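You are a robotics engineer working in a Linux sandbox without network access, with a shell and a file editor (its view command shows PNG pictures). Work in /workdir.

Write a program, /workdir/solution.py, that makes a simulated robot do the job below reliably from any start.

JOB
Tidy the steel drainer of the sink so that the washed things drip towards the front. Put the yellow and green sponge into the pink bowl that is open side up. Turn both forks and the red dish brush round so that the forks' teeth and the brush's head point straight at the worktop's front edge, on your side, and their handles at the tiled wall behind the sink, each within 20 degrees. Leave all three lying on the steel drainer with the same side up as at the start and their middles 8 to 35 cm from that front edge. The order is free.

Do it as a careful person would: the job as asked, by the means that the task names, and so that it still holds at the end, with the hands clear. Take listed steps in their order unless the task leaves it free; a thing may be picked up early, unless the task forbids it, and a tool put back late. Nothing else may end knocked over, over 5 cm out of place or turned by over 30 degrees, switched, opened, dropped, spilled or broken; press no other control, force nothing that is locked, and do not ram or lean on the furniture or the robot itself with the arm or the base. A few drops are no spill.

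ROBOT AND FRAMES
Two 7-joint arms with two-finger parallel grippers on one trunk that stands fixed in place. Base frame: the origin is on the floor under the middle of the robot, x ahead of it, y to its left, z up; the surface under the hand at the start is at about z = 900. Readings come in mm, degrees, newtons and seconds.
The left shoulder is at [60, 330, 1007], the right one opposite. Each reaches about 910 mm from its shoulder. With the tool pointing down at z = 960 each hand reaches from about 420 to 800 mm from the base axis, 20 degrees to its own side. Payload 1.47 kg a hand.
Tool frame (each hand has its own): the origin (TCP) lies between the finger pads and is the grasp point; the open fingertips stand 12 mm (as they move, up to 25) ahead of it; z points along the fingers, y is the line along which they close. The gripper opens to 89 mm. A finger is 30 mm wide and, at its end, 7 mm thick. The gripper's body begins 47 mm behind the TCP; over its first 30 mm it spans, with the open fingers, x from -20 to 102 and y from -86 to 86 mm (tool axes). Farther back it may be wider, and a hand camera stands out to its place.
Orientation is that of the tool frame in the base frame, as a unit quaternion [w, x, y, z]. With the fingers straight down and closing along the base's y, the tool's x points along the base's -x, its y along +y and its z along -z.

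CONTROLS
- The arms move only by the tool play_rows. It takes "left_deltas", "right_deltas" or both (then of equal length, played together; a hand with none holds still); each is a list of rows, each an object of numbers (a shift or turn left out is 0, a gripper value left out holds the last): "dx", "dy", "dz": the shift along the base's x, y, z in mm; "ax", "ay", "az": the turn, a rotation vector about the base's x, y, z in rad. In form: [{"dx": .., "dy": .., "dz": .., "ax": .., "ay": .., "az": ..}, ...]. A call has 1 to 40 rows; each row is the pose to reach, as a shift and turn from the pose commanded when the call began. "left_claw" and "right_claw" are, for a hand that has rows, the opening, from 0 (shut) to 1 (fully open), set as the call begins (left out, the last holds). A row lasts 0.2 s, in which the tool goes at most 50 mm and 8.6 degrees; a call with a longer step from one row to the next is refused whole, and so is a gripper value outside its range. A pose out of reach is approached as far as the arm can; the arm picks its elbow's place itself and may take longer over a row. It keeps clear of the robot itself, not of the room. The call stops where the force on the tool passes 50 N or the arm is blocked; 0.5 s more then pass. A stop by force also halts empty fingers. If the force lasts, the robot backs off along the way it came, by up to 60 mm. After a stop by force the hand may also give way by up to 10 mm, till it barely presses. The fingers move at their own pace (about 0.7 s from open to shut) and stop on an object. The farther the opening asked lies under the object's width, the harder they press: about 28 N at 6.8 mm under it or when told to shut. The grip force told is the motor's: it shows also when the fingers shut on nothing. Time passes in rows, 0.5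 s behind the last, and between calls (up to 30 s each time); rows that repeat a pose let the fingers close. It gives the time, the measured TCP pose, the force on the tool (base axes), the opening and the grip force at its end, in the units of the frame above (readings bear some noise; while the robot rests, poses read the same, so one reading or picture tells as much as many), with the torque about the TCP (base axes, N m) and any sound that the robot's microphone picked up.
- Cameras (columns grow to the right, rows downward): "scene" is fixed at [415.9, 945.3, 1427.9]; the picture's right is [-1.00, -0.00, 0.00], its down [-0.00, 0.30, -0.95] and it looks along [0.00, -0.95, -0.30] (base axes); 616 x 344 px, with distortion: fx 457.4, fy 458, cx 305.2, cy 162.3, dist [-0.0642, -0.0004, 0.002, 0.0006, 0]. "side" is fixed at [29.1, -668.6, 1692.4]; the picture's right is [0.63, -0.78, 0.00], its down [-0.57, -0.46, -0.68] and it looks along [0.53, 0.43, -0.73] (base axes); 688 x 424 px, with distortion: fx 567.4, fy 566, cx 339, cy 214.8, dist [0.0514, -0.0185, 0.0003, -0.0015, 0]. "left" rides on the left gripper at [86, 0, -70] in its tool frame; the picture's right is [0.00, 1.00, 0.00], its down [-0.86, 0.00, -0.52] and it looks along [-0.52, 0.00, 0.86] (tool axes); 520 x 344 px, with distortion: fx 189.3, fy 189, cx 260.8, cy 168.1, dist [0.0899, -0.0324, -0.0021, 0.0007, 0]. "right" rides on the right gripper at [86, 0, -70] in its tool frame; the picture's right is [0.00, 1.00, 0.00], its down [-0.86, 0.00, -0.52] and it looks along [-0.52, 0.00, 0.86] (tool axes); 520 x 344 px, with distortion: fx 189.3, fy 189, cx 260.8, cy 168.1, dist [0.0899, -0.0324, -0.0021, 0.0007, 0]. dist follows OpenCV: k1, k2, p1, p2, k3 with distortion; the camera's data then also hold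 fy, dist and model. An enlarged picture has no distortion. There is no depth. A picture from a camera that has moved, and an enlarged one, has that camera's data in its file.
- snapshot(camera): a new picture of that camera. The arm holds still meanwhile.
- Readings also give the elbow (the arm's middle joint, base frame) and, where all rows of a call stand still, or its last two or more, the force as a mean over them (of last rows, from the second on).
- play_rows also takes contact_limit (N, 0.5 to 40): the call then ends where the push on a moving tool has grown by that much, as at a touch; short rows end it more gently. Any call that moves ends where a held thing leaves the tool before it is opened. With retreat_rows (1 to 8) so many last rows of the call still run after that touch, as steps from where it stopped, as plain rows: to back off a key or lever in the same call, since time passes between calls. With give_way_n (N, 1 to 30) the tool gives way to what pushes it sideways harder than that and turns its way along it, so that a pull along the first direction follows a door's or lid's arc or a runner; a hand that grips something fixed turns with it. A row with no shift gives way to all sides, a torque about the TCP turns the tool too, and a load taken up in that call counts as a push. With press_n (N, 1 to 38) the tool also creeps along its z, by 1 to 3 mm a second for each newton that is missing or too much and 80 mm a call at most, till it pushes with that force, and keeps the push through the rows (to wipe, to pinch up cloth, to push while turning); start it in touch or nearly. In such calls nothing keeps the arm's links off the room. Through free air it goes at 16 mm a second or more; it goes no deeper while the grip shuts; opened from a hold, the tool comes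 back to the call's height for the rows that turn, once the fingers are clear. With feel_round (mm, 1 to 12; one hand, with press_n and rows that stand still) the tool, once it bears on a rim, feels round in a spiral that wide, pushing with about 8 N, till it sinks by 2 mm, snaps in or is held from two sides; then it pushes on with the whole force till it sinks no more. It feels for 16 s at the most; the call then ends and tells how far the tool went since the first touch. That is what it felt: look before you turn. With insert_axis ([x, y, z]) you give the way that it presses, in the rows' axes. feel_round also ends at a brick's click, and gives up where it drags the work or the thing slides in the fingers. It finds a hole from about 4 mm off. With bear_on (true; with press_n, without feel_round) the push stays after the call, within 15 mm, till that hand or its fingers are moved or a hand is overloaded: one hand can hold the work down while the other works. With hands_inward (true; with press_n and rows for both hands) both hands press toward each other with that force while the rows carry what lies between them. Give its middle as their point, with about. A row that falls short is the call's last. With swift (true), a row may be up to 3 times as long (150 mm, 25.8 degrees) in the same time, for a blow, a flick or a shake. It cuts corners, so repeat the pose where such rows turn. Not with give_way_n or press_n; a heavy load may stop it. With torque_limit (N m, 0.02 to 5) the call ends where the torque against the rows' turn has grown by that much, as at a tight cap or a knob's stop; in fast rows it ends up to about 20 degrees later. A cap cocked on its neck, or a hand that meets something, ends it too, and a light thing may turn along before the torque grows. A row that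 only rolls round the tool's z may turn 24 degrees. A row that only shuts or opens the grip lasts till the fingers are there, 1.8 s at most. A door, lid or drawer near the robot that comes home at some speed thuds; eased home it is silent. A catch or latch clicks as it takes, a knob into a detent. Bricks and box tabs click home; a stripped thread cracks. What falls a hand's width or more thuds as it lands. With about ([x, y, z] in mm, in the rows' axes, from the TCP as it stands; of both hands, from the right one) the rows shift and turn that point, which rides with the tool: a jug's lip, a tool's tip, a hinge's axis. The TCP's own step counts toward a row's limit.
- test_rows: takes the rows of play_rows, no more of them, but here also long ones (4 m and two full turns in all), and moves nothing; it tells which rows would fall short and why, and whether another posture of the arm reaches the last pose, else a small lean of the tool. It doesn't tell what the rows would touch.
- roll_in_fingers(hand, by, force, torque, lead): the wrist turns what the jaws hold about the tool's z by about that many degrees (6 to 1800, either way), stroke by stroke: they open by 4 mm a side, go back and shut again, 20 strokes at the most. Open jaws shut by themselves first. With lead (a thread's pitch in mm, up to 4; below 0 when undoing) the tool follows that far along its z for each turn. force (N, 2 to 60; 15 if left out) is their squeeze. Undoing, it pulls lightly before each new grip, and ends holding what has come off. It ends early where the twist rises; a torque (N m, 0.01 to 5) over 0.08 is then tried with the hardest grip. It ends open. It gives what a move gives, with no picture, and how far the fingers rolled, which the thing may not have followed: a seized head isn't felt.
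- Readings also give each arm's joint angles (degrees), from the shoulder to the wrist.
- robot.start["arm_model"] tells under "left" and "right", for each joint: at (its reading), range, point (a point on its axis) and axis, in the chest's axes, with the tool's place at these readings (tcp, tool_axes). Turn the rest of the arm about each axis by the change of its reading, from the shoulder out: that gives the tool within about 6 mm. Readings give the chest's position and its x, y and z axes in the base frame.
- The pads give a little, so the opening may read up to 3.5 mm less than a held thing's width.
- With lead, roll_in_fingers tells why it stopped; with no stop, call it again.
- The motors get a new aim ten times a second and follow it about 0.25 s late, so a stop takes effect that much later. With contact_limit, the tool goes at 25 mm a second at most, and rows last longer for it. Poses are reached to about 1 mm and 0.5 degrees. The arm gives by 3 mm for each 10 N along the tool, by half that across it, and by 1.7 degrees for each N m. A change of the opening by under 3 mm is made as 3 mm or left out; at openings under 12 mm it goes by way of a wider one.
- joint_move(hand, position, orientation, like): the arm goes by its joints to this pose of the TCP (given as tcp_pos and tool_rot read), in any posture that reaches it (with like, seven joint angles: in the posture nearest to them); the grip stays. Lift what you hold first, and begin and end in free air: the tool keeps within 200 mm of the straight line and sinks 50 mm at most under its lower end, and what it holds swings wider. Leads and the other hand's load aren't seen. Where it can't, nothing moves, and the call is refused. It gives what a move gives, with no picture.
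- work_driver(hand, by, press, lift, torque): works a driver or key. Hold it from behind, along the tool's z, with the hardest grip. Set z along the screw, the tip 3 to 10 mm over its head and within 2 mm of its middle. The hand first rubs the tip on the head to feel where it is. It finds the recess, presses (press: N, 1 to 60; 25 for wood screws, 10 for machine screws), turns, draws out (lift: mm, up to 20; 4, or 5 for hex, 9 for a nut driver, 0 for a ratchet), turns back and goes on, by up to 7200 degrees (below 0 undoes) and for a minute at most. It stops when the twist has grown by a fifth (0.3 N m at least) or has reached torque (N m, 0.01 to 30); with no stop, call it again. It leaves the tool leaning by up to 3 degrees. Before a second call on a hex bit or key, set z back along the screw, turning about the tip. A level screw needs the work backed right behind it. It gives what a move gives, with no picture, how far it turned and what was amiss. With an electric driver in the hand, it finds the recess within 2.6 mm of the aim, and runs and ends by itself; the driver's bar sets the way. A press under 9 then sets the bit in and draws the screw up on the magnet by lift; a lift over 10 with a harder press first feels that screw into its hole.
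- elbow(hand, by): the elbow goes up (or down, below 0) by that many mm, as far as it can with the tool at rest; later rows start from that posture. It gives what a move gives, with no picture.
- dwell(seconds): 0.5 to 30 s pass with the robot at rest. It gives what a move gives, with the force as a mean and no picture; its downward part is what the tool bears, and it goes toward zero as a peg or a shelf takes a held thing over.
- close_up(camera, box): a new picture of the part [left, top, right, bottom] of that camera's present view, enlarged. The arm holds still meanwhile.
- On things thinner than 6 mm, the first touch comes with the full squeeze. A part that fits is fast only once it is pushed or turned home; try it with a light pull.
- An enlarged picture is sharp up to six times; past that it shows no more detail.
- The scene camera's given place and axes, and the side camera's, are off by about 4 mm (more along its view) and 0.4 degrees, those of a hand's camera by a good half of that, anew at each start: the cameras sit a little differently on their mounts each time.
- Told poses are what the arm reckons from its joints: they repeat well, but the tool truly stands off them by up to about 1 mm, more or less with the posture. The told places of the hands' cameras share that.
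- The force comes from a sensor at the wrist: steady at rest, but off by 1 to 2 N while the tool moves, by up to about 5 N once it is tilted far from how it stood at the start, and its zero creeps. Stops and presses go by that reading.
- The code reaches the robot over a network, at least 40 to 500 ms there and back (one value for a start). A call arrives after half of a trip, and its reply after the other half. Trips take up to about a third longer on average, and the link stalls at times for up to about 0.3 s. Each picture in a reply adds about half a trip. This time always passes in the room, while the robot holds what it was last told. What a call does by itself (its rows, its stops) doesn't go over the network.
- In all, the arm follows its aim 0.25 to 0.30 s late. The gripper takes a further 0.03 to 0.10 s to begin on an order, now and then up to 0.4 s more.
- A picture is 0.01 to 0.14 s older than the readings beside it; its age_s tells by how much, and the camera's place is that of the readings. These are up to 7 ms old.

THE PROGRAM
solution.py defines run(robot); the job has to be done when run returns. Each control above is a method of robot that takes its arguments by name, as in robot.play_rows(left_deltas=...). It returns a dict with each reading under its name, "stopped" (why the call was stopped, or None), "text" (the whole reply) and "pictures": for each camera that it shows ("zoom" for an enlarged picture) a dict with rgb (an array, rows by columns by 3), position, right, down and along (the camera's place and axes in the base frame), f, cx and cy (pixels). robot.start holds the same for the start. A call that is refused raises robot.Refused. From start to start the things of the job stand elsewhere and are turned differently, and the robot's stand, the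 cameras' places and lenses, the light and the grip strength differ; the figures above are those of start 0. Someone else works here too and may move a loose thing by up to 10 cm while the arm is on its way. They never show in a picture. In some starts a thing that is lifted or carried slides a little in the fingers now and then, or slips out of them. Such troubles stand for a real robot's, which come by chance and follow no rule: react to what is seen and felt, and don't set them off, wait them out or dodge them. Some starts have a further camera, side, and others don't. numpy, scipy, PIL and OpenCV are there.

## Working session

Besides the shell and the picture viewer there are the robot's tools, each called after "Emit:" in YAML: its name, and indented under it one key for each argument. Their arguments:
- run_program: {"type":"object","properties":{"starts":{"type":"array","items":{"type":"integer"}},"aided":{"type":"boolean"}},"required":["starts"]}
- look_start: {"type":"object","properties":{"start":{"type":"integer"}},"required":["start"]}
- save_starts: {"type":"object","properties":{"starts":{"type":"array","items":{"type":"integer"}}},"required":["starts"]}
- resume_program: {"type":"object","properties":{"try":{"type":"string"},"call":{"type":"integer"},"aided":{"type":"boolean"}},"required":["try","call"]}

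Start 0 reads:
time_s: 0.0
left_tcp_pos: [319.2, -31.6, 1228.0]
left_tool_rot: [0.0, 0.0, 1.0, 0.0]
left_wrist_force: [0.0, 0.0, 0.0]
left_wrist_torque: [0.0, 0.0, 0.0]
left_opening: 88.8
left_finger_force: 0.0
left_joint angles: [43.8, 2.6, 11.2, 69.9, -0.5, 107.6, -125.2]
left_elbow: [99.9, 278.0, 1296.9]
right_tcp_pos: [375.3, -423.6, 1178.0]
right_tool_rot: [0.0, 0.0, 1.0, 0.0]
right_wrist_force: [0.0, 0.0, 0.0]
right_wrist_torque: [0.0, 0.0, 0.0]
right_opening: 88.8
right_finger_force: 0.1
right_joint angles: [-70.1, -32.7, 33.6, 104.8, 17.8, 102.7, 143.1]
right_elbow: [46.1, -206.2, 1276.9]
chest position: [0.0, -0.1, 1006.9]
chest axes: [[1.0, 0.0, 0.0], [0.0, 1.0, 0.0], [0.0, 0.0, 1.0]]
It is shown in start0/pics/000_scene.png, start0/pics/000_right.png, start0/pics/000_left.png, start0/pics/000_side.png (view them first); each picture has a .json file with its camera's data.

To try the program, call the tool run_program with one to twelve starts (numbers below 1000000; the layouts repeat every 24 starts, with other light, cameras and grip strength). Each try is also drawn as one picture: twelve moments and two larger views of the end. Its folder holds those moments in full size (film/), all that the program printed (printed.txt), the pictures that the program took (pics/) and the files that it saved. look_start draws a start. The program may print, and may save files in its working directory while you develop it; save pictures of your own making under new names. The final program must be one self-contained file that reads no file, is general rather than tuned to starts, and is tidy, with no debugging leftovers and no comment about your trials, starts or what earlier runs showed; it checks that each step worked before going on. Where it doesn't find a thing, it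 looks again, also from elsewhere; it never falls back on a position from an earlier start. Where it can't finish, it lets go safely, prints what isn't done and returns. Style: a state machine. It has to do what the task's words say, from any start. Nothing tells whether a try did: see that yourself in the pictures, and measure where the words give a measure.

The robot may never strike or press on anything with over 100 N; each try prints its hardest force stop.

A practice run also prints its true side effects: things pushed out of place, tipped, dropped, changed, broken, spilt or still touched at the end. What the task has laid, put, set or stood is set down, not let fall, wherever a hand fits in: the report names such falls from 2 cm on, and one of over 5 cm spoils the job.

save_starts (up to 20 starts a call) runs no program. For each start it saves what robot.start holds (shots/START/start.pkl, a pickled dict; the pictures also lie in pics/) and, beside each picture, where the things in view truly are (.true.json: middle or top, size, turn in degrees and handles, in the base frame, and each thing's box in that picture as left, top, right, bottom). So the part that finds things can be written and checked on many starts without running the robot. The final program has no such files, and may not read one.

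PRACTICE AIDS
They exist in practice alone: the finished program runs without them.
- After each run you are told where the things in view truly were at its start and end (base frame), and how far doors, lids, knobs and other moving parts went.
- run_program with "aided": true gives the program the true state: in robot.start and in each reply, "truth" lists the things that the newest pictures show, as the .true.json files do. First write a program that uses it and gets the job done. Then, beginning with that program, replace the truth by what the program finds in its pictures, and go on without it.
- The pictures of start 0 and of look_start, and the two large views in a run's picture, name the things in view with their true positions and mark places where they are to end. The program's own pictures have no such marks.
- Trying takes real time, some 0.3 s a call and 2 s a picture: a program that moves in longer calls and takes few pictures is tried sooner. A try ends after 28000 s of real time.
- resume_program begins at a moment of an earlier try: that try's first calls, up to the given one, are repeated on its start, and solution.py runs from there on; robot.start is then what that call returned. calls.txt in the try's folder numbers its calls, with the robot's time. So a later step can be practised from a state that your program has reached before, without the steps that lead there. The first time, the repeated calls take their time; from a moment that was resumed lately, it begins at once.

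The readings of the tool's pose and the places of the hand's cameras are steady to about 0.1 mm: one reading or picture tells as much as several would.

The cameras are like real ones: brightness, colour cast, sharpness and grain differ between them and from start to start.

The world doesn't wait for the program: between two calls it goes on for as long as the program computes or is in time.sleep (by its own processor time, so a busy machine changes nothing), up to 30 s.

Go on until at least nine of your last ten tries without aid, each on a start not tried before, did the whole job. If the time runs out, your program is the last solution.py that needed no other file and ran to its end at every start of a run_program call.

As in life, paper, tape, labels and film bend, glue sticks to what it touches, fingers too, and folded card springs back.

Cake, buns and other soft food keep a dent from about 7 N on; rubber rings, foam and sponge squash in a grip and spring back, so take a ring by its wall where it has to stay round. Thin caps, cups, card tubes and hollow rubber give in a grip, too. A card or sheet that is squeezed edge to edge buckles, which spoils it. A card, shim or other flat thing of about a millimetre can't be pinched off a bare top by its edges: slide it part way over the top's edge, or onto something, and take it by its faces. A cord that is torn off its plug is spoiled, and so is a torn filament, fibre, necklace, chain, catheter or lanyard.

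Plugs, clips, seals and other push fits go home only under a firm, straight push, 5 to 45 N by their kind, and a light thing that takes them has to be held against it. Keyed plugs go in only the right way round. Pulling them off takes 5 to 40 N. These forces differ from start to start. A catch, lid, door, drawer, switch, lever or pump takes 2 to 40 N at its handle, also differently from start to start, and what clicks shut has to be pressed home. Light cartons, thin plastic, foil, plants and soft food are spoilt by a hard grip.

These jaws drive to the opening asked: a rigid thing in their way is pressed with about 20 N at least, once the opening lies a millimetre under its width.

```bash
cd /workdir; ls -laR . | head -50; cat start0/pics/*.json; nproc; python3 -c "import numpy, scipy, cv2, PIL; print(numpy.__version__, scipy.__version__, cv2.__version__, PIL.__version__)"; python3 --version
```

```text
.:
total 16
drwxr-xr-x  4 agent agent 4096 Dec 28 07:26 .
drwxr-xr-x 22 root  root  4096 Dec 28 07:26 ..
drwxr-xr-x  2 agent agent 4096 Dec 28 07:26 pics
drwxr-xr-x  3 agent agent 4096 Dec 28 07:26 start0

./pics:
total 8
drwxr-xr-x 2 agent agent 4096 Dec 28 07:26 .
drwxr-xr-x 4 agent agent 4096 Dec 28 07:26 ..

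./start0:
total 12
drwxr-xr-x 3 agent agent 4096 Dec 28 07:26 .
drwxr-xr-x 4 agent agent 4096 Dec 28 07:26 ..
drwxr-xr-x 2 agent agent 4096 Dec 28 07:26 pics

./start0/pics:
total 1416
drwxr-xr-x 2 agent agent   4096 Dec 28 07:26 .
drwxr-xr-x 3 agent agent   4096 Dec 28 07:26 ..
-rw-r--r-- 1 agent agent    272 Jan  1  1970 000_left.json
-rw-r--r-- 1 agent agent 285829 Jan  1  1970 000_left.png
-rw-r--r-- 1 agent agent    275 Jan  1  1970 000_right.json
-rw-r--r-- 1 agent agent 289784 Jan  1  1970 000_right.png
-rw-r--r-- 1 agent agent    272 Jan  1  1970 000_scene.json
-rw-r--r-- 1 agent agent 352720 Jan  1  1970 000_scene.png
-rw-r--r-- 1 agent agent    274 Jan  1  1970 000_side.json
-rw-r--r-- 1 agent agent 489533 Jan  1  1970 000_side.png
{"position": [234.1, -31.1, 1298.6], "right": [-0.001, 1.0, -0.001], "down": [0.8554, 0.0014, 0.5179], "along": [0.5179, -0.0003, -0.8554], "f": 189.3, "cx": 260.8, "cy": 168.1, "fy": 189.0, "dist": [0.0899, -0.0324, -0.0021, 0.0007, 0], "model": "radial", "age_s": 0.018}{"position": [289.4, -422.9, 1248.4], "right": [-0.0004, 1.0, -0.0018], "down": [0.8556, 0.0012, 0.5177], "along": [0.5177, -0.0013, -0.8556], "f": 189.3, "cx": 260.8, "cy": 168.1, "fy": 189.0, "dist": [0.0899, -0.0324, -0.0021, 0.0007, 0], "model": "radial", "age_s": 0.047}{"position": [415.9, 945.3, 1427.9], "right": [-1.0, -0.0023, 0.0], "down": [-0.0007, 0.2996, -0.9541], "along": [0.0022, -0.9541, -0.2996], "f": 457.4, "cx": 305.2, "cy": 162.3, "fy": 458.0, "dist": [-0.0642, -0.0004, 0.002, 0.0006, 0], "model": "radial", "age_s": 0.116}{"position": [29.1, -668.6, 1692.4], "right": [0.6314, -0.7754, 0.0], "down": [-0.5667, -0.4615, -0.6826], "along": [0.5293, 0.431, -0.7308], "f": 567.4, "cx": 339.0, "cy": 214.8, "fy": 566.0, "dist": [0.0514, -0.0185, 0.0003, -0.0015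, 0], "model": "radial", "age_s": 0.104}2
2.3.5 1.16.1 4.12.0 12.3.0
Python 3.13.15
```

View /workdir/start0/pics/000_scene.png

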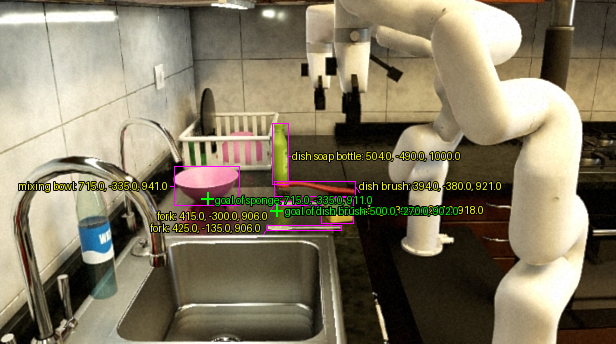

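View /workdir/start0/pics/000_side.png

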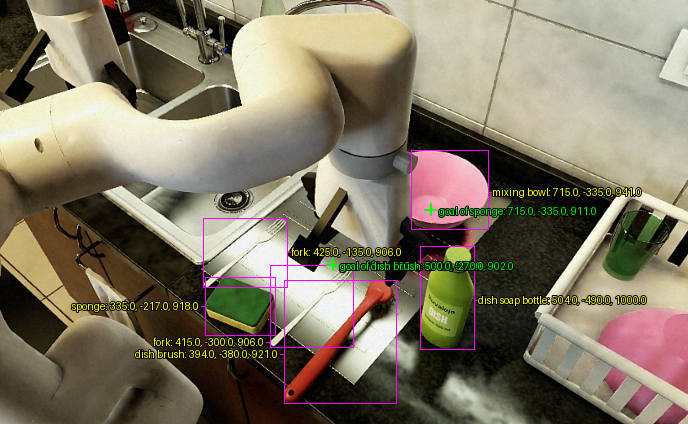

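View /workdir/start0/pics/000_left.png

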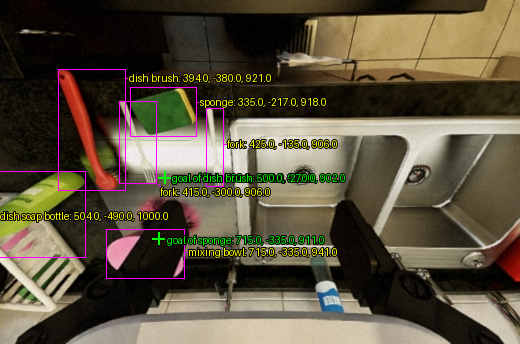

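View /workdir/start0/pics/000_right.png

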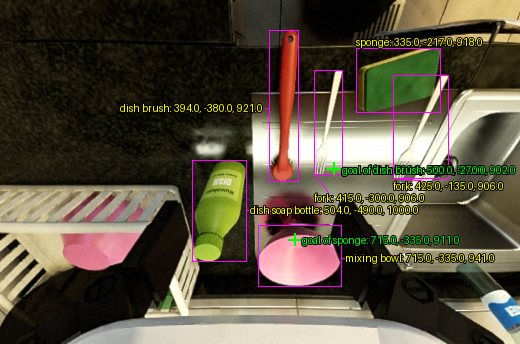

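Emit:
save_starts:
  starts: [0,1,2,3,4,5,6,7,8,9,10,11,12,13,14,15,16,17,18,19]

```text
shots/0: start.pkl, pics/000_scene.true.json, pics/000_right.true.json, pics/000_left.true.json, pics/000_side.true.json
shots/1: start.pkl, pics/000_scene.true.json, pics/000_right.true.json, pics/000_left.true.json, pics/000_side.true.json
shots/2: start.pkl, pics/000_scene.true.json, pics/000_right.true.json, pics/000_left.true.json, pics/000_side.true.json
shots/3: start.pkl, pics/000_scene.true.json, pics/000_right.true.json, pics/000_left.true.json, pics/000_side.true.json
shots/4: start.pkl, pics/000_scene.true.json, pics/000_right.true.json, pics/000_left.true.json, pics/000_side.true.json
shots/5: start.pkl, pics/000_scene.true.json, pics/000_right.true.json, pics/000_left.true.json, pics/000_side.true.json
shots/6: start.pkl, pics/000_scene.true.json, pics/000_right.true.json, pics/000_left.true.json, pics/000_side.true.json
shots/7: start.pkl, pics/000_scene.true.json, pics/000_right.true.json, pics/000_left.true.json, pics/000_side.true.json
shots/8: start.pkl, pics/000_scene.true.json, pics/000_right.true.json, pics/000_left.true.json, pics/000_side.true.json
shots/9: start.pkl, pics/000_scene.true.json, pics/000_right.true.json, pics/000_left.true.json, pics/000_side.true.json
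shots/10: start.pkl, pics/000_scene.true.json, pics/000_right.true.json, pics/000_left.true.json, pics/000_side.true.json
shots/11: start.pkl, pics/000_scene.true.json, pics/000_right.true.json, pics/000_left.true.json, pics/000_side.true.json
shots/12: start.pkl, pics/000_scene.true.json, pics/000_right.true.json, pics/000_left.true.json, pics/000_side.true.json
shots/13: start.pkl, pics/000_scene.true.json, pics/000_right.true.json, pics/000_left.true.json, pics/000_side.true.json
shots/14: start.pkl, pics/000_scene.true.json, pics/000_right.true.json, pics/000_left.true.json, pics/000_side.true.json
shots/15: start.pkl, pics/000_scene.true.json, pics/000_right.true.json, pics/000_left.true.json, pics/000_side.true.json
shots/16: start.pkl, pics/000_scene.true.json, pics/000_right.true.json, pics/000_left.true.json, pics/000_side.true.json
shots/17: start.pkl, pics/000_scene.true.json, pics/000_right.true.json, pics/000_left.true.json, pics/000_side.true.json
shots/18: start.pkl, pics/000_scene.true.json, pics/000_right.true.json, pics/000_left.true.json, pics/000_side.true.json
shots/19: start.pkl, pics/000_scene.true.json, pics/000_right.true.json, pics/000_left.true.json, pics/000_side.true.json
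```

Emit:
save_starts:
  starts: [20,21,22,23,24,25,26,27,28,29,30,31,32,33,34,35,36,37,38,39]

```text
shots/20: start.pkl, pics/000_scene.true.json, pics/000_right.true.json, pics/000_left.true.json, pics/000_side.true.json
shots/21: start.pkl, pics/000_scene.true.json, pics/000_right.true.json, pics/000_left.true.json, pics/000_side.true.json
shots/22: start.pkl, pics/000_scene.true.json, pics/000_right.true.json, pics/000_left.true.json, pics/000_side.true.json
shots/23: start.pkl, pics/000_scene.true.json, pics/000_right.true.json, pics/000_left.true.json, pics/000_side.true.json
shots/24: start.pkl, pics/000_scene.true.json, pics/000_right.true.json, pics/000_left.true.json, pics/000_side.true.json
shots/25: start.pkl, pics/000_scene.true.json, pics/000_right.true.json, pics/000_left.true.json, pics/000_side.true.json
shots/26: start.pkl, pics/000_scene.true.json, pics/000_right.true.json, pics/000_left.true.json, pics/000_side.true.json
shots/27: start.pkl, pics/000_scene.true.json, pics/000_right.true.json, pics/000_left.true.json, pics/000_side.true.json
shots/28: start.pkl, pics/000_scene.true.json, pics/000_right.true.json, pics/000_left.true.json, pics/000_side.true.json
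shots/29: start.pkl, pics/000_scene.true.json, pics/000_right.true.json, pics/000_left.true.json, pics/000_side.true.json
shots/30: start.pkl, pics/000_scene.true.json, pics/000_right.true.json, pics/000_left.true.json, pics/000_side.true.json
shots/31: start.pkl, pics/000_scene.true.json, pics/000_right.true.json, pics/000_left.true.json, pics/000_side.true.json
shots/32: start.pkl, pics/000_scene.true.json, pics/000_right.true.json, pics/000_left.true.json, pics/000_side.true.json
shots/33: start.pkl, pics/000_scene.true.json, pics/000_right.true.json, pics/000_left.true.json, pics/000_side.true.json
shots/34: start.pkl, pics/000_scene.true.json, pics/000_right.true.json, pics/000_left.true.json, pics/000_side.true.json
shots/35: start.pkl, pics/000_scene.true.json, pics/000_right.true.json, pics/000_left.true.json, pics/000_side.true.json
shots/36: start.pkl, pics/000_scene.true.json, pics/000_right.true.json, pics/000_left.true.json, pics/000_side.true.json
shots/37: start.pkl, pics/000_scene.true.json, pics/000_right.true.json, pics/000_left.true.json, pics/000_side.true.json
shots/38: start.pkl, pics/000_scene.true.json, pics/000_right.true.json, pics/000_left.true.json, pics/000_side.true.json
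shots/39: start.pkl, pics/000_scene.true.json, pics/000_right.true.json, pics/000_left.true.json, pics/000_side.true.json
```

```bash
cd /workdir; ls shots/0 shots/0/pics; cat shots/0/pics/000_right.true.json; echo; cat shots/0/pics/000_side.true.json; echo; python3 -c "
import pickle
d=pickle.load(open('shots/0/start.pkl','rb'))
for k,v in d.items():
    if k=='pictures':
        for c,p in v.items(): print(c,{a:(b if a!='rgb' else b.shape) for a,b in p.items()})
    else: print(k,repr(v))
"
```

```text
shots/0:
pics
start.pkl

shots/0/pics:
000_left.json
000_left.png
000_left.true.json
000_right.json
000_right.png
000_right.true.json
000_scene.json
000_scene.png
000_scene.true.json
000_side.json
000_side.png
000_side.true.json
{"time_s": 0.0, "things": [{"name": "sponge", "centre": [335.0, -217.0, 918.0], "corners": [[376.0, -253.0, 906.0], [353.0, -166.0, 905.0], [294.0, -182.0, 929.0], [317.0, -268.0, 929.0]], "top_z": 935.0, "box": [356, 48, 440, 112]}, {"name": "mixing bowl", "centre": [715.0, -335.0, 941.0], "size": [190.0, 181.0, 78.0], "yaw": -163.0, "tilt": 0, "foot_top_z": [902.0, 980.0], "box": [258, 225, 341, 286]}, {"name": "fork", "centre": [425.0, -135.0, 906.0], "size": [23.0, 192.0, 7.0], "yaw": -90.0, "tilt": 0, "foot_top_z": [902.0, 909.0], "box": [393, 75, 448, 178]}, {"name": "steel drainer", "top": [500.0, -270.0, 902.0], "size": [320.0, 280.0], "yaw": -90.0}, {"name": "fork", "centre": [415.0, -300.0, 906.0], "size": [23.0, 192.0, 7.0], "yaw": -90.0, "tilt": 0, "foot_top_z": [902.0, 909.0], "box": [314, 70, 342, 174]}, {"name": "dish brush", "centre": [394.0, -380.0, 921.0], "size": [250.0, 50.0, 39.0], "yaw": 0.0, "tilt": 1, "foot_top_z": [900.0, 942.0], "handles": [[329.0, -381.0, 914.0]], "box": [269, 30, 298, 181]}, {"name": "dish soap bottle",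 "centre": [504.0, -490.0, 1000.0], "size": [68.0, 48.0, 200.0], "yaw": -90.0, "tilt": 0, "foot_top_z": [900.0, 1100.0], "box": [192, 160, 246, 261]}]}
{"time_s": 0.0, "things": [{"name": "sponge", "centre": [335.0, -217.0, 918.0], "corners": [[376.0, -253.0, 906.0], [353.0, -166.0, 905.0], [294.0, -182.0, 929.0], [317.0, -268.0, 929.0]], "top_z": 935.0, "box": [205, 277, 275, 335]}, {"name": "mixing bowl", "centre": [715.0, -335.0, 941.0], "size": [190.0, 181.0, 78.0], "yaw": -163.0, "tilt": 0, "foot_top_z": [902.0, 980.0], "box": [411, 150, 488, 229]}, {"name": "fork", "centre": [425.0, -135.0, 906.0], "size": [23.0, 192.0, 7.0], "yaw": -90.0, "tilt": 0, "foot_top_z": [902.0, 909.0], "box": [203, 218, 287, 287]}, {"name": "steel drainer", "top": [500.0, -270.0, 902.0], "size": [320.0, 280.0], "yaw": -90.0}, {"name": "fork", "centre": [415.0, -300.0, 906.0], "size": [23.0, 192.0, 7.0], "yaw": -90.0, "tilt": 0, "foot_top_z": [902.0, 909.0], "box": [270, 265, 353, 347]}, {"name": "dish brush", "centre": [394.0, -380.0, 921.0], "size": [250.0, 50.0, 39.0], "yaw": 0.0, "tilt": 1, "foot_top_z": [900.0, 942.0], "handles": [[329.0, -381.0, 914.0]], "box": [284, 280, 396, 403]}, {"name": "dish soap bottle", "centre": [504.0, -490.0, 1000.0], "size": [68.0, 48.0, 200.0], "yaw": -90.0, "tilt": 0, "foot_top_z": [900.0, 1100.0], "box": [420, 246, 474, 349]}]}
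stopped None
text 'time_s: 0.0\nleft_tcp_pos: [319.2, -31.6, 1228.0]\nleft_tool_rot: [0.0, 0.0, 1.0, 0.0]\nleft_wrist_force: [0.0, 0.0, 0.0]\nleft_wrist_torque: [0.0, 0.0, 0.0]\nleft_opening: 88.8\nleft_finger_force: 0.0\nleft_joint angles: [43.8, 2.6, 11.2, 69.9, -0.5, 107.6, -125.2]\nleft_elbow: [99.9, 278.0, 1296.9]\nright_tcp_pos: [375.3, -423.6, 1178.0]\nright_tool_rot: [0.0, 0.0, 1.0, 0.0]\nright_wrist_force: [0.0, 0.0, 0.0]\nright_wrist_torque: [0.0, 0.0, 0.0]\nright_opening: 88.8\nright_finger_force: 0.1\nright_joint angles: [-70.1, -32.7, 33.6, 104.8, 17.8, 102.7, 143.1]\nright_elbow: [46.1, -206.2, 1276.9]\nchest position: [0.0, -0.1, 1006.9]\nchest axes: [[1.0, 0.0, 0.0], [0.0, 1.0, 0.0], [0.0, 0.0, 1.0]]'
time_s 0.0
left_tcp_pos [319.2, -31.6, 1228.0]
left_tool_rot [0.0, 0.0, 1.0, 0.0]
left_wrist_force [0.0, 0.0, 0.0]
left_wrist_torque [0.0, 0.0, 0.0]
left_opening 88.8
left_finger_force 0.0
left_joint angles [43.8, 2.6, 11.2, 69.9, -0.5, 107.6, -125.2]
left_elbow [99.9, 278.0, 1296.9]
right_tcp_pos [375.3, -423.6, 1178.0]
right_tool_rot [0.0, 0.0, 1.0, 0.0]
right_wrist_force [0.0, 0.0, 0.0]
right_wrist_torque [0.0, 0.0, 0.0]
right_opening 88.8
right_finger_force 0.1
right_joint angles [-70.1, -32.7, 33.6, 104.8, 17.8, 102.7, 143.1]
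right_elbow [46.1, -206.2, 1276.9]
chest position [0.0, -0.1, 1006.9]
chest axes [[1.0, 0.0, 0.0], [0.0, 1.0, 0.0], [0.0, 0.0, 1.0]]
scene {'position': array([ 415.9,  945.3, 1427.9]), 'right': array([-1.    , -0.0023,  0.    ]), 'down': array([-7.000e-04,  2.996e-01, -9.541e-01]), 'along': array([ 0.0022, -0.9541, -0.2996]), 'f': 457.4, 'cx': 305.2, 'cy': 162.3, 'fy': 458.0, 'dist': array([-0.0642, -0.0004,  0.002 ,  0.0006,  0.    ]), 'model': 'radial', 'age_s': 0.116, 'rgb': (344, 616, 3)}
right {'position': array([ 289.4, -422.9, 1248.4]), 'right': array([-4.0e-04,  1.0e+00, -1.8e-03]), 'down': array([0.8556, 0.0012, 0.5177]), 'along': array([ 0.5177, -0.0013, -0.8556]), 'f': 189.3, 'cx': 260.8, 'cy': 168.1, 'fy': 189.0, 'dist': array([ 0.0899, -0.0324, -0.0021,  0.0007,  0.    ]), 'model': 'radial', 'age_s': 0.047, 'rgb': (344, 520, 3)}
left {'position': array([ 234.1,  -31.1, 1298.6]), 'right': array([-0.001,  1.   , -0.001]), 'down': array([0.8554, 0.0014, 0.5179]), 'along': array([ 5.179e-01, -3.000e-04, -8.554e-01]), 'f': 189.3, 'cx': 260.8, 'cy': 168.1, 'fy': 189.0, 'dist': array([ 0.0899, -0.0324, -0.0021,  0.0007,  0.    ]), 'model': 'radial', 'age_s': 0.018, 'rgb': (344, 520, 3)}
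side {'position': array([  29.1, -668.6, 1692.4]), 'right': array([ 0.6314, -0.7754,  0.    ]), 'down': array([-0.5667, -0.4615, -0.6826]), 'along': array([ 0.5293,  0.431 , -0.7308]), 'f': 567.4, 'cx': 339.0, 'cy': 214.8, 'fy': 566.0, 'dist': array([ 0.0514, -0.0185,  0.0003, -0.0015,  0.    ]), 'model': 'radial', 'age_s': 0.104, 'rgb': (424, 688, 3)}
arm_model {'left': {'at': [43.75, 2.61, 11.2, 69.85, -0.53, 107.58, -125.19], 'range': [[-175.0, 175.0], [-116.0, 118.0], [-175.0, 175.0], [-3.0, 181.0], [-175.0, 175.0], [-95.0, 178.0], [-175.0, 175.0]], 'point': [[60.0, 330.0, 0.0], [60.0, 330.0, 0.0], [69.6, 320.8, 292.7], [99.7, 277.8, 290.4], [275.1, 30.7, 467.7], [275.1, 30.7, 467.7], [319.0, -31.4, 370.7]], 'axis': [[0.0, 0.0, -1.0], [0.6915, 0.7223, 0.0], [-0.0329, 0.0315, -0.999], [0.8185, 0.5745, -0.0088], [-0.5498, 0.7787, -0.3021], [0.8169, 0.5767, -0.0001], [0.0, 0.0002, 1.0]], 'slides': [False, False, False, False, False, False, False], 'tcp': [319.0, -31.5, 220.9], 'tool_axes': [[-1.0, -0.0005, 0.0], [-0.0005, 1.0, -0.0002], [0.0, -0.0002, -1.0]]}, 'right': {'at': [-70.09, -32.69, 33.57, 104.8, 17.8, 102.68, 143.15], 'range': [[-175.0, 175.0], [-116.0, 118.0], [-175.0, 175.0], [-3.0, 181.0], [-175.0, 175.0], [-95.0, 178.0], [-175.0, 175.0]], 'point': [[60.0, -330.0, 0.0], [60.0, -330.0, 0.0], [6.1, -181.2, 246.6], [45.9, -205.9, 270.2], [314.5, -377.6, 417.6], [314.5, -377.6, 417.6], [375.3, -423.2, 320.6]], 'axis': [[0.0, 0.0, 1.0], [0.9402, 0.3406, 0.0], [-0.184, 0.5078, 0.8416], [0.6248, 0.7214, -0.2987], [0.7806, -0.585, 0.2201], [0.5998, 0.8001, -0.0006], [0.0001, -0.0008, -1.0]], 'slides': [False, False, False, False, False, False, False], 'tcp': [375.4, -423.4, 170.8], 'tool_axes': [[-1.0, 0.0001, -0.0001], [0.0001, 1.0, -0.0008], [0.0001, -0.0008, -1.0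]]}}
```

```bash
cd /workdir; cat > truth.py <<'E'
import json,glob,pickle
def truth(s):
    out=[]
    for c in ['right','left','side','scene']:
        try: t=json.load(open(f'shots/{s}/pics/000_{c}.true.json'))['things']
        except FileNotFoundError: continue
        for x in t:
            key=(x['name'],tuple(x.get('centre',x.get('top',[]))))
            if key not in [(o['name'],tuple(o.get('centre',o.get('top',[])))) for o in out]: out.append(x)
    return out
def start(s): return pickle.load(open(f'shots/{s}/start.pkl','rb'))
if __name__=='__main__':
    for s in range(40):
        d=start(s)
        print('==',s,d['left_tcp_pos'],d['right_tcp_pos'],list(d['pictures']), d['chest position'])
        for x in sorted(truth(s),key=lambda x:x['name']):
            print('   ',x['name'],x.get('centre',x.get('top')),x.get('size'),x.get('yaw'),x.get('tilt'),x.get('handles',''),x.get('corners',''))
E
python3 truth.py | head -210
```

```text
== 0 [319.2, -31.6, 1228.0] [375.3, -423.6, 1178.0] ['scene', 'right', 'left', 'side'] [0.0, -0.1, 1006.9]
    dish brush [394.0, -380.0, 921.0] [250.0, 50.0, 39.0] 0.0 1 [[329.0, -381.0, 914.0]] 
    dish soap bottle [504.0, -490.0, 1000.0] [68.0, 48.0, 200.0] -90.0 0  
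    fork [425.0, -135.0, 906.0] [23.0, 192.0, 7.0] -90.0 0  
    fork [415.0, -300.0, 906.0] [23.0, 192.0, 7.0] -90.0 0  
    mixing bowl [715.0, -335.0, 941.0] [190.0, 181.0, 78.0] -163.0 0  
    sponge [335.0, -217.0, 918.0] None None None  [[376.0, -253.0, 906.0], [353.0, -166.0, 905.0], [294.0, -182.0, 929.0], [317.0, -268.0, 929.0]]
    steel drainer [500.0, -270.0, 902.0] [320.0, 280.0] -90.0 None  
== 1 [318.3, -40.0, 1194.4] [334.4, -371.1, 1219.4] ['scene', 'right', 'left', 'side'] [0.1, 0.1, 1007.1]
    dish brush [357.0, -439.0, 921.0] [250.0, 50.0, 39.0] -14.0 1 [[294.0, -424.0, 914.0]] 
    dish soap bottle [441.0, -540.0, 1000.0] [68.0, 48.0, 200.0] -90.0 0  
    fork [362.0, -185.0, 906.0] [23.0, 192.0, 7.0] -90.0 0  
    fork [352.0, -350.0, 906.0] [23.0, 192.0, 7.0] -90.0 0  
    mixing bowl [719.0, -459.0, 941.0] [190.0, 181.0, 78.0] -176.0 0  
    sponge [390.0, -264.0, 918.0] None None None  [[441.0, -248.0, 919.0], [355.0, -223.0, 931.0], [339.0, -280.0, 919.0], [425.0, -305.0, 905.0]]
    steel drainer [450.0, -320.0, 902.0] [320.0, 280.0] -90.0 None  
== 2 [317.3, -43.6, 1181.0] [444.3, -483.5, 1139.0] ['scene', 'right', 'left', 'side'] [-0.1, 0.0, 1007.0]
    dish brush [501.0, -380.0, 922.0] [250.0, 50.0, 39.0] 0.0 0 [[436.0, -381.0, 915.0]] 
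    dish soap bottle [611.0, -490.0, 1000.0] [68.0, 48.0, 200.0] -90.0 0  
    fork [559.0, -171.0, 907.0] [23.0, 192.0, 7.0] 0.0 1  
    fork [522.0, -300.0, 906.0] [23.0, 192.0, 7.0] -90.0 0  
    mixing bowl [759.0, -412.0, 941.0] [190.0, 181.0, 78.0] -91.0 0  
    sponge [399.0, -179.0, 918.0] None None None  [[446.0, -151.0, 907.0], [390.0, -126.0, 931.0], [353.0, -207.0, 929.0], [408.0, -232.0, 906.0]]
    steel drainer [550.0, -270.0, 902.0] [320.0, 280.0] -90.0 None  
== 3 [316.6, -48.6, 1191.0] [368.4, -435.6, 1130.6] ['scene', 'right', 'left', 'side'] [-0.0, 0.1, 1006.8]
    dish brush [452.0, -418.0, 922.0] [250.0, 50.0, 39.0] -7.0 0 [[387.0, -411.0, 915.0]] 
    dish soap bottle [590.0, -531.0, 1000.0] [68.0, 48.0, 200.0] -90.0 0  
    fork [502.0, -124.0, 906.0] [23.0, 192.0, 7.0] -97.0 0  
    fork [515.0, -351.0, 906.0] [23.0, 192.0, 7.0] -92.0 0  
    mixing bowl [720.0, -175.0, 941.0] [190.0, 181.0, 78.0] -88.0 0  
    sponge [358.0, -254.0, 918.0] None None None  [[410.0, -241.0, 905.0], [326.0, -211.0, 931.0], [306.0, -267.0, 931.0], [390.0, -297.0, 919.0]]
    steel drainer [500.0, -270.0, 902.0] [320.0, 280.0] -90.0 None  
== 4 [389.2, -39.3, 1106.9] [282.6, -413.2, 1190.0] ['scene', 'right', 'left', 'side'] [-0.0, 0.1, 1007.2]
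    dish brush [350.0, -430.0, 921.0] [250.0, 50.0, 39.0] 0.0 1 [[285.0, -431.0, 914.0]] 
    dish soap bottle [460.0, -540.0, 1000.0] [68.0, 48.0, 200.0] -90.0 0  
    fork [362.0, -177.0, 906.0] [23.0, 192.0, 7.0] -91.0 0  
    fork [371.0, -350.0, 906.0] [23.0, 192.0, 7.0] -90.0 0  
    mixing bowl [759.0, -367.0, 941.0] [190.0, 181.0, 78.0] 95.0 0  
    plug [754.0, -70.0, 918.0] [68.0, 68.0, 27.0] -90.0 0 [[754.0, -70.0, 927.0]] 
    sponge [286.0, -271.0, 918.0] None None None  [[327.0, -306.0, 906.0], [304.0, -220.0, 905.0], [245.0, -235.0, 929.0], [268.0, -322.0, 929.0]]
    steel drainer [450.0, -320.0, 902.0] [320.0, 280.0] -90.0 None  
    water bottle [776.0, 110.0, 1045.0] [56.0, 56.0, 280.0] -90.0 1  
== 5 [388.3, -53.7, 1234.7] [346.1, -537.1, 1220.7] ['scene', 'right', 'left', 'side'] [-0.1, 0.2, 1006.9]
    dish brush [480.0, -448.0, 920.0] [250.0, 50.0, 39.0] 0.0 5 [[415.0, -449.0, 913.0]] 
    dish soap bottle [590.0, -557.0, 1000.0] [68.0, 48.0, 200.0] -90.0 0  
    fork [522.0, -153.0, 906.0] [23.0, 192.0, 7.0] -73.0 0  
    fork [501.0, -367.0, 906.0] [23.0, 192.0, 7.0] -90.0 0  
    mixing bowl [798.0, -466.0, 940.0] [190.0, 181.0, 78.0] 26.0 2  
    sponge [612.0, -255.0, 918.0] None None None  [[661.0, -278.0, 905.0], [652.0, -219.0, 919.0], [563.0, -232.0, 931.0], [572.0, -291.0, 905.0]]
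    steel drainer [500.0, -270.0, 902.0] [320.0, 280.0] -90.0 None  
== 6 [387.6, -56.3, 1107.3] [355.6, -500.3, 1212.9] ['scene', 'right', 'left', 'side'] [0.0, -0.0, 1007.2]
    dish brush [422.0, -380.0, 921.0] [250.0, 50.0, 39.0] 0.0 1 [[357.0, -381.0, 914.0]] 
    dish soap bottle [532.0, -490.0, 1000.0] [68.0, 48.0, 200.0] -90.0 0  
    fork [453.0, -135.0, 906.0] [23.0, 192.0, 7.0] -90.0 0  
    fork [443.0, -300.0, 906.0] [23.0, 192.0, 7.0] -90.0 0  
    mixing bowl [709.0, -292.0, 941.0] [190.0, 181.0, 78.0] 53.0 0  
    sponge [455.0, -207.0, 918.0] None None None  [[504.0, -229.0, 905.0], [494.0, -170.0, 905.0], [406.0, -185.0, 919.0], [416.0, -244.0, 905.0]]
    steel drainer [500.0, -270.0, 902.0] [320.0, 280.0] -90.0 None  
== 7 [321.0, 3.0, 1213.3] [313.1, -404.7, 1200.5] ['scene', 'right', 'left', 'side'] [0.1, 0.2, 1007.1]
    dish brush [480.0, -403.0, 922.0] [250.0, 50.0, 39.0] 0.0 0 [[415.0, -404.0, 915.0]] 
    dish soap bottle [590.0, -513.0, 1000.0] [68.0, 48.0, 200.0] -90.0 0  
    fork [484.0, -119.0, 907.0] [23.0, 192.0, 7.0] -82.0 8  
    fork [443.0, -353.0, 906.0] [23.0, 192.0, 7.0] -90.0 0  
    mixing bowl [764.0, -411.0, 941.0] [190.0, 181.0, 78.0] -50.0 0  
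    sponge [589.0, -216.0, 918.0] None None None  [[633.0, -247.0, 931.0], [635.0, -187.0, 919.0], [545.0, -185.0, 905.0], [544.0, -245.0, 919.0]]
    steel drainer [500.0, -270.0, 902.0] [320.0, 280.0] -90.0 None  
== 8 [388.0, -54.4, 1106.9] [333.1, -404.8, 1136.0] ['scene', 'right', 'left', 'side'] [-0.1, -0.1, 1007.0]
    dish brush [530.0, -428.0, 922.0] [250.0, 50.0, 39.0] 0.0 0 [[465.0, -429.0, 915.0]] 
    dish soap bottle [640.0, -538.0, 1000.0] [68.0, 48.0, 200.0] -90.0 0  
    fork [582.0, -182.0, 907.0] [23.0, 192.0, 7.0] -168.0 1  
    fork [551.0, -348.0, 906.0] [23.0, 192.0, 7.0] -90.0 0  
    mixing bowl [781.0, -236.0, 941.0] [190.0, 181.0, 78.0] 104.0 0  
    sponge [403.0, -186.0, 918.0] None None None  [[456.0, -177.0, 905.0], [374.0, -140.0, 931.0], [350.0, -195.0, 931.0], [432.0, -232.0, 905.0]]
    steel drainer [550.0, -270.0, 902.0] [320.0, 280.0] -90.0 None  
== 9 [318.6, -31.2, 1221.4] [334.5, -365.5, 1213.9] ['scene', 'right', 'left', 'side'] [0.1, 0.0, 1007.0]
    dish brush [353.0, -431.0, 921.0] [250.0, 50.0, 39.0] 15.0 1 [[290.0, -449.0, 914.0]] 
    dish soap bottle [501.0, -540.0, 1000.0] [68.0, 48.0, 200.0] -90.0 0  
    fork [422.0, -185.0, 906.0] [23.0, 192.0, 7.0] -90.0 0  
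    fork [412.0, -350.0, 906.0] [23.0, 192.0, 7.0] -90.0 0  
    mixing bowl [665.0, -461.0, 941.0] [190.0, 181.0, 78.0] -9.0 0  
    sponge [460.0, -272.0, 918.0] None None None  [[498.0, -311.0, 919.0], [481.0, -223.0, 905.0], [422.0, -234.0, 919.0], [439.0, -322.0, 931.0]]
    steel drainer [450.0, -320.0, 902.0] [320.0, 280.0] -90.0 None  
== 10 [391.7, 0.4, 1147.5] [369.4, -436.5, 1236.1] ['scene', 'right', 'left', 'side'] [-0.1, -0.0, 1006.9]
    dish brush [480.0, -401.0, 922.0] [250.0, 50.0, 39.0] 0.0 0 [[415.0, -402.0, 915.0]] 
    dish soap bottle [590.0, -511.0, 1000.0] [68.0, 48.0, 200.0] -90.0 0  
    fork [511.0, -156.0, 906.0] [23.0, 192.0, 7.0] -90.0 0  
    fork [501.0, -321.0, 906.0] [23.0, 192.0, 7.0] -90.0 0  
    mixing bowl [804.0, -324.0, 941.0] [190.0, 181.0, 78.0] 70.0 0  
    sponge [457.0, -242.0, 918.0] None None None  [[507.0, -222.0, 905.0], [419.0, -204.0, 905.0], [407.0, -262.0, 905.0], [495.0, -280.0, 919.0]]
    steel drainer [500.0, -270.0, 902.0] [320.0, 280.0] -90.0 None  
== 11 [320.2, -11.8, 1182.8] [396.4, -475.9, 1217.8] ['scene', 'right', 'left', 'side'] [-0.0, -0.0, 1007.0]
    dish brush [530.0, -419.0, 922.0] [250.0, 50.0, 39.0] 0.0 0 [[465.0, -420.0, 915.0]] 
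    dish soap bottle [640.0, -529.0, 1000.0] [68.0, 48.0, 200.0] -90.0 0  
    fork [561.0, -174.0, 906.0] [23.0, 192.0, 7.0] -90.0 0  
    fork [557.0, -288.0, 906.0] [23.0, 192.0, 7.0] -57.0 0  
    mixing bowl [845.0, -317.0, 941.0] [190.0, 181.0, 78.0] -29.0 0  
    napkin box [680.0, -425.0, 1556.0] [110.0, 70.0, 125.0] -90.0 0  
    sponge [399.0, -185.0, 918.0] None None None  [[441.0, -150.0, 907.0], [382.0, -134.0, 930.0], [357.0, -220.0, 929.0], [416.0, -236.0, 906.0]]
    steel drainer [550.0, -270.0, 902.0] [320.0, 280.0] -90.0 None  
== 12 [318.2, -40.0, 1225.7] [394.2, -408.6, 1191.9] ['scene', 'right', 'left', 'side'] [-0.1, 0.1, 1007.1]
    dish brush [338.0, -498.0, 921.0] [250.0, 50.0, 39.0] 48.0 1 [[295.0, -547.0, 914.0]] 
    dish soap bottle [489.0, -540.0, 1000.0] [68.0, 48.0, 200.0] -90.0 0  
    fork [410.0, -185.0, 906.0] [23.0, 192.0, 7.0] -90.0 0  
    fork [400.0, -350.0, 906.0] [23.0, 192.0, 7.0] -90.0 0  
    mixing bowl [661.0, -504.0, 940.0] [190.0, 181.0, 78.0] 130.0 2  
    sponge [370.0, -268.0, 918.0] None None None  [[416.0, -240.0, 905.0], [327.0, -236.0, 919.0], [324.0, -296.0, 905.0], [413.0, -300.0, 905.0]]
    steel drainer [450.0, -320.0, 902.0] [320.0, 280.0] -90.0 None  
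== 13 [384.4, -75.1, 1106.5] [366.6, -525.6, 1138.8] ['scene', 'right', 'left', 'side'] [-0.1, 0.0, 1007.1]
    dish brush [441.0, -430.0, 921.0] [250.0, 50.0, 39.0] 0.0 1 [[376.0, -431.0, 914.0]] 
    dish soap bottle [551.0, -540.0, 1000.0] [68.0, 48.0, 200.0] -90.0 0  
    fork [472.0, -185.0, 906.0] [23.0, 192.0, 7.0] -90.0 0  
    fork [462.0, -350.0, 906.0] [23.0, 192.0, 7.0] -90.0 0  
    mixing bowl [779.0, -437.0, 941.0] [190.0, 181.0, 78.0] -7.0 0  
    sponge [380.0, -267.0, 917.0] None None None  [[421.0, -302.0, 906.0], [397.0, -215.0, 905.0], [339.0, -232.0, 929.0], [363.0, -318.0, 929.0]]
    steel drainer [550.0, -320.0, 902.0] [320.0, 280.0] -90.0 None  
== 14 [320.0, -1.9, 1219.5] [344.1, -375.2, 1186.1] ['scene', 'right', 'left', 'side'] [-0.0, -0.0, 1007.0]
    dish brush [394.0, -430.0, 921.0] [250.0, 50.0, 39.0] 0.0 0 [[329.0, -431.0, 915.0]] 
    dish soap bottle [504.0, -540.0, 1000.0] [68.0, 48.0, 200.0] -90.0 0  
    fork [425.0, -185.0, 906.0] [23.0, 192.0, 7.0] -90.0 0  
    fork [443.0, -367.0, 906.0] [23.0, 192.0, 7.0] -90.0 0  
    mixing bowl [659.0, -387.0, 941.0] [190.0, 181.0, 78.0] -94.0 0  
    sponge [378.0, -262.0, 918.0] None None None  [[417.0, -224.0, 905.0], [358.0, -212.0, 905.0], [339.0, -300.0, 931.0], [398.0, -312.0, 905.0]]
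    steel drainer [450.0, -320.0, 902.0] [320.0, 280.0] -90.0 None  
== 15 [391.5, 7.3, 1183.1] [333.4, -396.2, 1144.7] ['scene', 'right', 'left', 'side'] [-0.2, 0.1, 1006.9]
    dish brush [448.0, -380.0, 921.0] [250.0, 50.0, 39.0] 0.0 1 [[383.0, -381.0, 914.0]] 
    dish soap bottle [558.0, -490.0, 1000.0] [68.0, 48.0, 200.0] -90.0 0  
    fork [479.0, -135.0, 906.0] [23.0, 192.0, 7.0] -90.0 0  
    fork [469.0, -300.0, 906.0] [23.0, 192.0, 7.0] -90.0 0  
    mixing bowl [845.0, -305.0, 941.0] [190.0, 181.0, 78.0] 41.0 0  
    sponge [425.0, -214.0, 918.0] None None None  [[463.0, -176.0, 905.0], [405.0, -164.0, 905.0], [387.0, -252.0, 919.0], [445.0, -264.0, 905.0]]
    steel drainer [550.0, -270.0, 902.0] [320.0, 280.0] -90.0 None  
== 16 [391.2, 18.9, 1154.2] [345.8, -362.3, 1220.3] ['scene', 'right', 'left', 'side'] [-0.1, 0.0, 1007.2]
    dish brush [415.0, -380.0, 921.0] [250.0, 50.0, 39.0] 0.0 1 [[350.0, -381.0, 914.0]] 
    dish soap bottle [525.0, -490.0, 1000.0] [68.0, 48.0, 200.0] -90.0 0  
    fork [446.0, -135.0, 906.0] [23.0, 192.0, 7.0] -90.0 0  
    fork [469.0, -311.0, 906.0] [23.0, 192.0, 7.0] -89.0 0  
    mixing bowl [788.0, -308.0, 941.0] [190.0, 181.0, 78.0] -30.0 0  
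    sponge [569.0, -225.0, 918.0] None None None  [[622.0, -219.0, 905.0], [543.0, -178.0, 931.0], [515.0, -231.0, 905.0], [595.0, -272.0, 905.0]]
    steel drainer [500.0, -270.0, 902.0] [320.0, 280.0] -90.0 None  
== 17 [391.4, -3.3, 1150.6] [261.4, -381.4, 1208.0] ['scene', 'right', 'left', 'side'] [-0.2, -0.2, 1007.0]
    dish brush [480.0, -448.0, 920.0] [250.0, 50.0, 39.0] 0.0 5 [[415.0, -448.0, 913.0]] 
    dish soap bottle [590.0, -556.0, 1000.0] [68.0, 48.0, 200.0] -90.0 0  
    fork [483.0, -146.0, 907.0] [23.0, 192.0, 7.0] 56.0 9  
    fork [501.0, -366.0, 906.0] [23.0, 192.0, 7.0] -90.0 0  
    mixing bowl [789.0, -438.0, 941.0] [190.0, 181.0, 78.0] 3.0 0  
    sponge [549.0, -293.0, 918.0] None None None  [[598.0, -272.0, 919.0], [510.0, -256.0, 905.0], [499.0, -315.0, 919.0], [588.0, -331.0, 931.0]]
    steel drainer [500.0, -270.0, 902.0] [320.0, 280.0] -90.0 None  
== 18 [390.3, -22.0, 1140.5] [388.2, -418.9, 1216.8] ['scene', 'right', 'left', 'side'] [0.0, 0.0, 1007.1]
    dish brush [491.0, -430.0, 921.0] [250.0, 50.0, 39.0] 0.0 0 [[426.0, -431.0, 914.0]] 
    dish soap bottle [601.0, -540.0, 1000.0] [68.0, 48.0, 200.0] -90.0 0  
    fork [522.0, -185.0, 906.0] [23.0, 192.0, 7.0] -90.0 0  
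    fork [512.0, -350.0, 906.0] [23.0, 192.0, 7.0] -90.0 0  
    mixing bowl [749.0, -378.0, 941.0] [190.0, 181.0, 78.0] 99.0 0  
    sponge [402.0, -287.0, 918.0] None None None  [[449.0, -261.0, 905.0], [360.0, -253.0, 931.0], [355.0, -313.0, 931.0], [444.0, -321.0, 905.0]]
    steel drainer [550.0, -320.0, 902.0] [320.0, 280.0] -90.0 None  
== 19 [315.8, -54.0, 1149.2] [333.5, -397.4, 1232.9] ['scene', 'right', 'left', 'side'] [-0.0, 0.0, 1006.9]
    dish brush [480.0, -482.0, 922.0] [250.0, 50.0, 39.0] 0.0 0 [[415.0, -483.0, 915.0]] 
    dish soap bottle [590.0, -592.0, 1000.0] [68.0, 48.0, 200.0] -90.0 0  
    fork [473.0, -195.0, 906.0] [23.0, 192.0, 7.0] -82.0 0  
    fork [501.0, -402.0, 906.0] [23.0, 192.0, 7.0] -90.0 0  
    mixing bowl [804.0, -362.0, 941.0] [190.0, 181.0, 78.0] 36.0 0  
    napkin box [630.0, -475.0, 1556.0] [110.0, 70.0, 125.0] -90.0 0  
    sponge [516.0, -335.0, 918.0] None None None  [[562.0, -362.0, 919.0], [559.0, -302.0, 905.0], [469.0, -308.0, 905.0], [473.0, -368.0, 905.0]]
    steel drainer [500.0, -320.0, 902.0] [320.0, 280.0] -90.0 None  
== 20 [317.8, -40.4, 1200.8] [410.0, -478.4, 1150.4] ['scene', 'right', 'left', 'side'] [-0.2, -0.1, 1007.0]
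    dish brush [561.0, -433.0, 922.0] [250.0, 50.0, 39.0] -11.0 0 [[497.0, -422.0, 915.0]] 
    dish soap bottle [573.0, -540.0, 1000.0] [68.0, 48.0, 200.0] -90.0 0  
    fork [494.0, -185.0, 906.0] [23.0, 192.0, 7.0] -90.0 0  
    fork [558.0, -337.0, 906.0] [23.0, 192.0, 7.0] -86.0 0  
    mixing bowl [835.0, -393.0, 941.0] [190.0, 181.0, 78.0] -33.0 0  
    sponge [403.0, -270.0, 918.0] None None None  [[440.0, -309.0, 905.0], [425.0, -221.0, 905.0], [366.0, -231.0, 931.0], [381.0, -319.0, 931.0]]
    steel drainer [550.0, -320.0, 902.0] [320.0, 280.0] -90.0 None  
== 21 [341.5, 312.6, 1132.4] [320.1, -27.0, 1147.9] ['scene', 'right', 'left', 'side'] [0.2, -0.0, 1006.9]
    dish brush [713.0, 105.0, 921.0] [250.0, 50.0, 39.0] 45.0 1 [[668.0, 59.0, 914.0]] 
    fork [562.0, 301.0, 906.0] [23.0, 192.0, 7.0] -45.0 0  
    fork [672.0, 177.0, 906.0] [23.0, 192.0, 7.0] -45.0 0  
    mixing bowl [853.0, 389.0, 941.0] [190.0, 181.0, 78.0] 108.0 0  
    sponge [674.0, 290.0, 918.0] None None None  [[692.0, 341.0, 905.0], [621.0, 287.0, 919.0], [657.0, 239.0, 905.0], [728.0, 293.0, 905.0]]
    steel drainer [686.0, 234.0, 902.0] [320.0, 280.0] -45.0 None  
== 22 [320.1, -23.5, 1157.3] [329.2, -376.9, 1206.8] ['scene', 'right', 'left', 'side'] [-0.0, 0.3, 1007.1]
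    dish brush [458.0, -380.0, 922.0] [250.0, 50.0, 39.0] 0.0 0 [[393.0, -381.0, 915.0]] 
    dish soap bottle [568.0, -490.0, 1000.0] [68.0, 48.0, 200.0] -90.0 0  
    fork [489.0, -135.0, 906.0] [23.0, 192.0, 7.0] -90.0 0  
    fork [479.0, -300.0, 906.0] [23.0, 192.0, 7.0] -90.0 0  
    mixing bowl [761.0, -439.0, 941.0] [190.0, 181.0, 78.0] -4.0 0  
    sponge [451.0, -205.0, 918.0] None None None  [[501.0, -185.0, 919.0], [414.0, -166.0, 931.0], [401.0, -225.0, 905.0], [488.0, -244.0, 905.0]]
    steel drainer [500.0, -270.0, 902.0] [320.0, 280.0] -90.0 None  
== 23 [320.0, -3.3, 1210.5] [365.3, -440.0, 1198.5] ['scene', 'right', 'left', 'side'] [-0.3, -0.1, 1007.1]
    dish brush [507.0, -380.0, 922.0] [250.0, 50.0, 39.0] 0.0 0 [[442.0, -381.0, 915.0]] 
    dish soap bottle [617.0, -490.0, 1000.0] [68.0, 48.0, 200.0] -90.0 0  
    fork [538.0, -135.0, 906.0] [23.0, 192.0, 7.0] -90.0 0  
    fork [528.0, -300.0, 906.0] [23.0, 192.0, 7.0] -90.0 0  
    mixing bowl [837.0, -435.0, 941.0] [190.0, 181.0, 78.0] -20.0 0  
    sponge [687.0, -216.0, 918.0] None None None  [[739.0, -228.0, 905.0], [678.0, -163.0, 919.0], [634.0, -204.0, 905.0], [696.0, -269.0, 905.0]]
    steel drainer [550.0, -270.0, 902.0] [320.0, 280.0] -90.0 None  
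== 24 [319.2, -23.0, 1226.3] [309.6, -405.8, 1161.0] ['scene', 'right', 'left', 'side'] [0.1, 0.0, 1007.0]
    dish brush [394.0, -380.0, 921.0] [250.0, 50.0, 39.0] 0.0 1 [[329.0, -381.0, 914.0]] 
    dish soap bottle [504.0, -490.0, 1000.0] [68.0, 48.0, 200.0] -90.0 0  
    fork [425.0, -135.0, 906.0] [23.0, 192.0, 7.0] -90.0 0  
    fork [415.0, -300.0, 906.0] [23.0, 192.0, 7.0] -90.0 0  
    mixing bowl [715.0, -335.0, 941.0] [190.0, 181.0, 78.0] -163.0 0  
    sponge [335.0, -217.0, 918.0] None None None  [[376.0, -253.0, 906.0], [353.0, -166.0, 905.0], [294.0, -182.0, 929.0], [317.0, -268.0, 929.0]]
    steel drainer [500.0, -270.0, 902.0] [320.0, 280.0] -90.0 None  
== 25 [319.7, -18.8, 1218.4] [360.9, -377.1, 1171.0] ['scene', 'right', 'left', 'side'] [0.0, 0.1, 1007.1]
    dish brush [357.0, -439.0, 921.0] [250.0, 50.0, 39.0] -14.0 1 [[294.0, -424.0, 914.0]] 
    dish soap bottle [441.0, -540.0, 1000.0] [68.0, 48.0, 200.0] -90.0 0  
    fork [362.0, -185.0, 906.0] [23.0, 192.0, 7.0] -90.0 0  
    fork [352.0, -350.0, 906.0] [23.0, 192.0, 7.0] -90.0 0  
    mixing bowl [719.0, -459.0, 941.0] [190.0, 181.0, 78.0] -176.0 0  
    sponge [390.0, -264.0, 918.0] None None None  [[441.0, -248.0, 919.0], [355.0, -223.0, 931.0], [339.0, -280.0, 919.0], [425.0, -305.0, 905.0]]Exception ignored on flushing sys.stdout:
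BrokenPipeError: [Errno 32] Broken pipe
```

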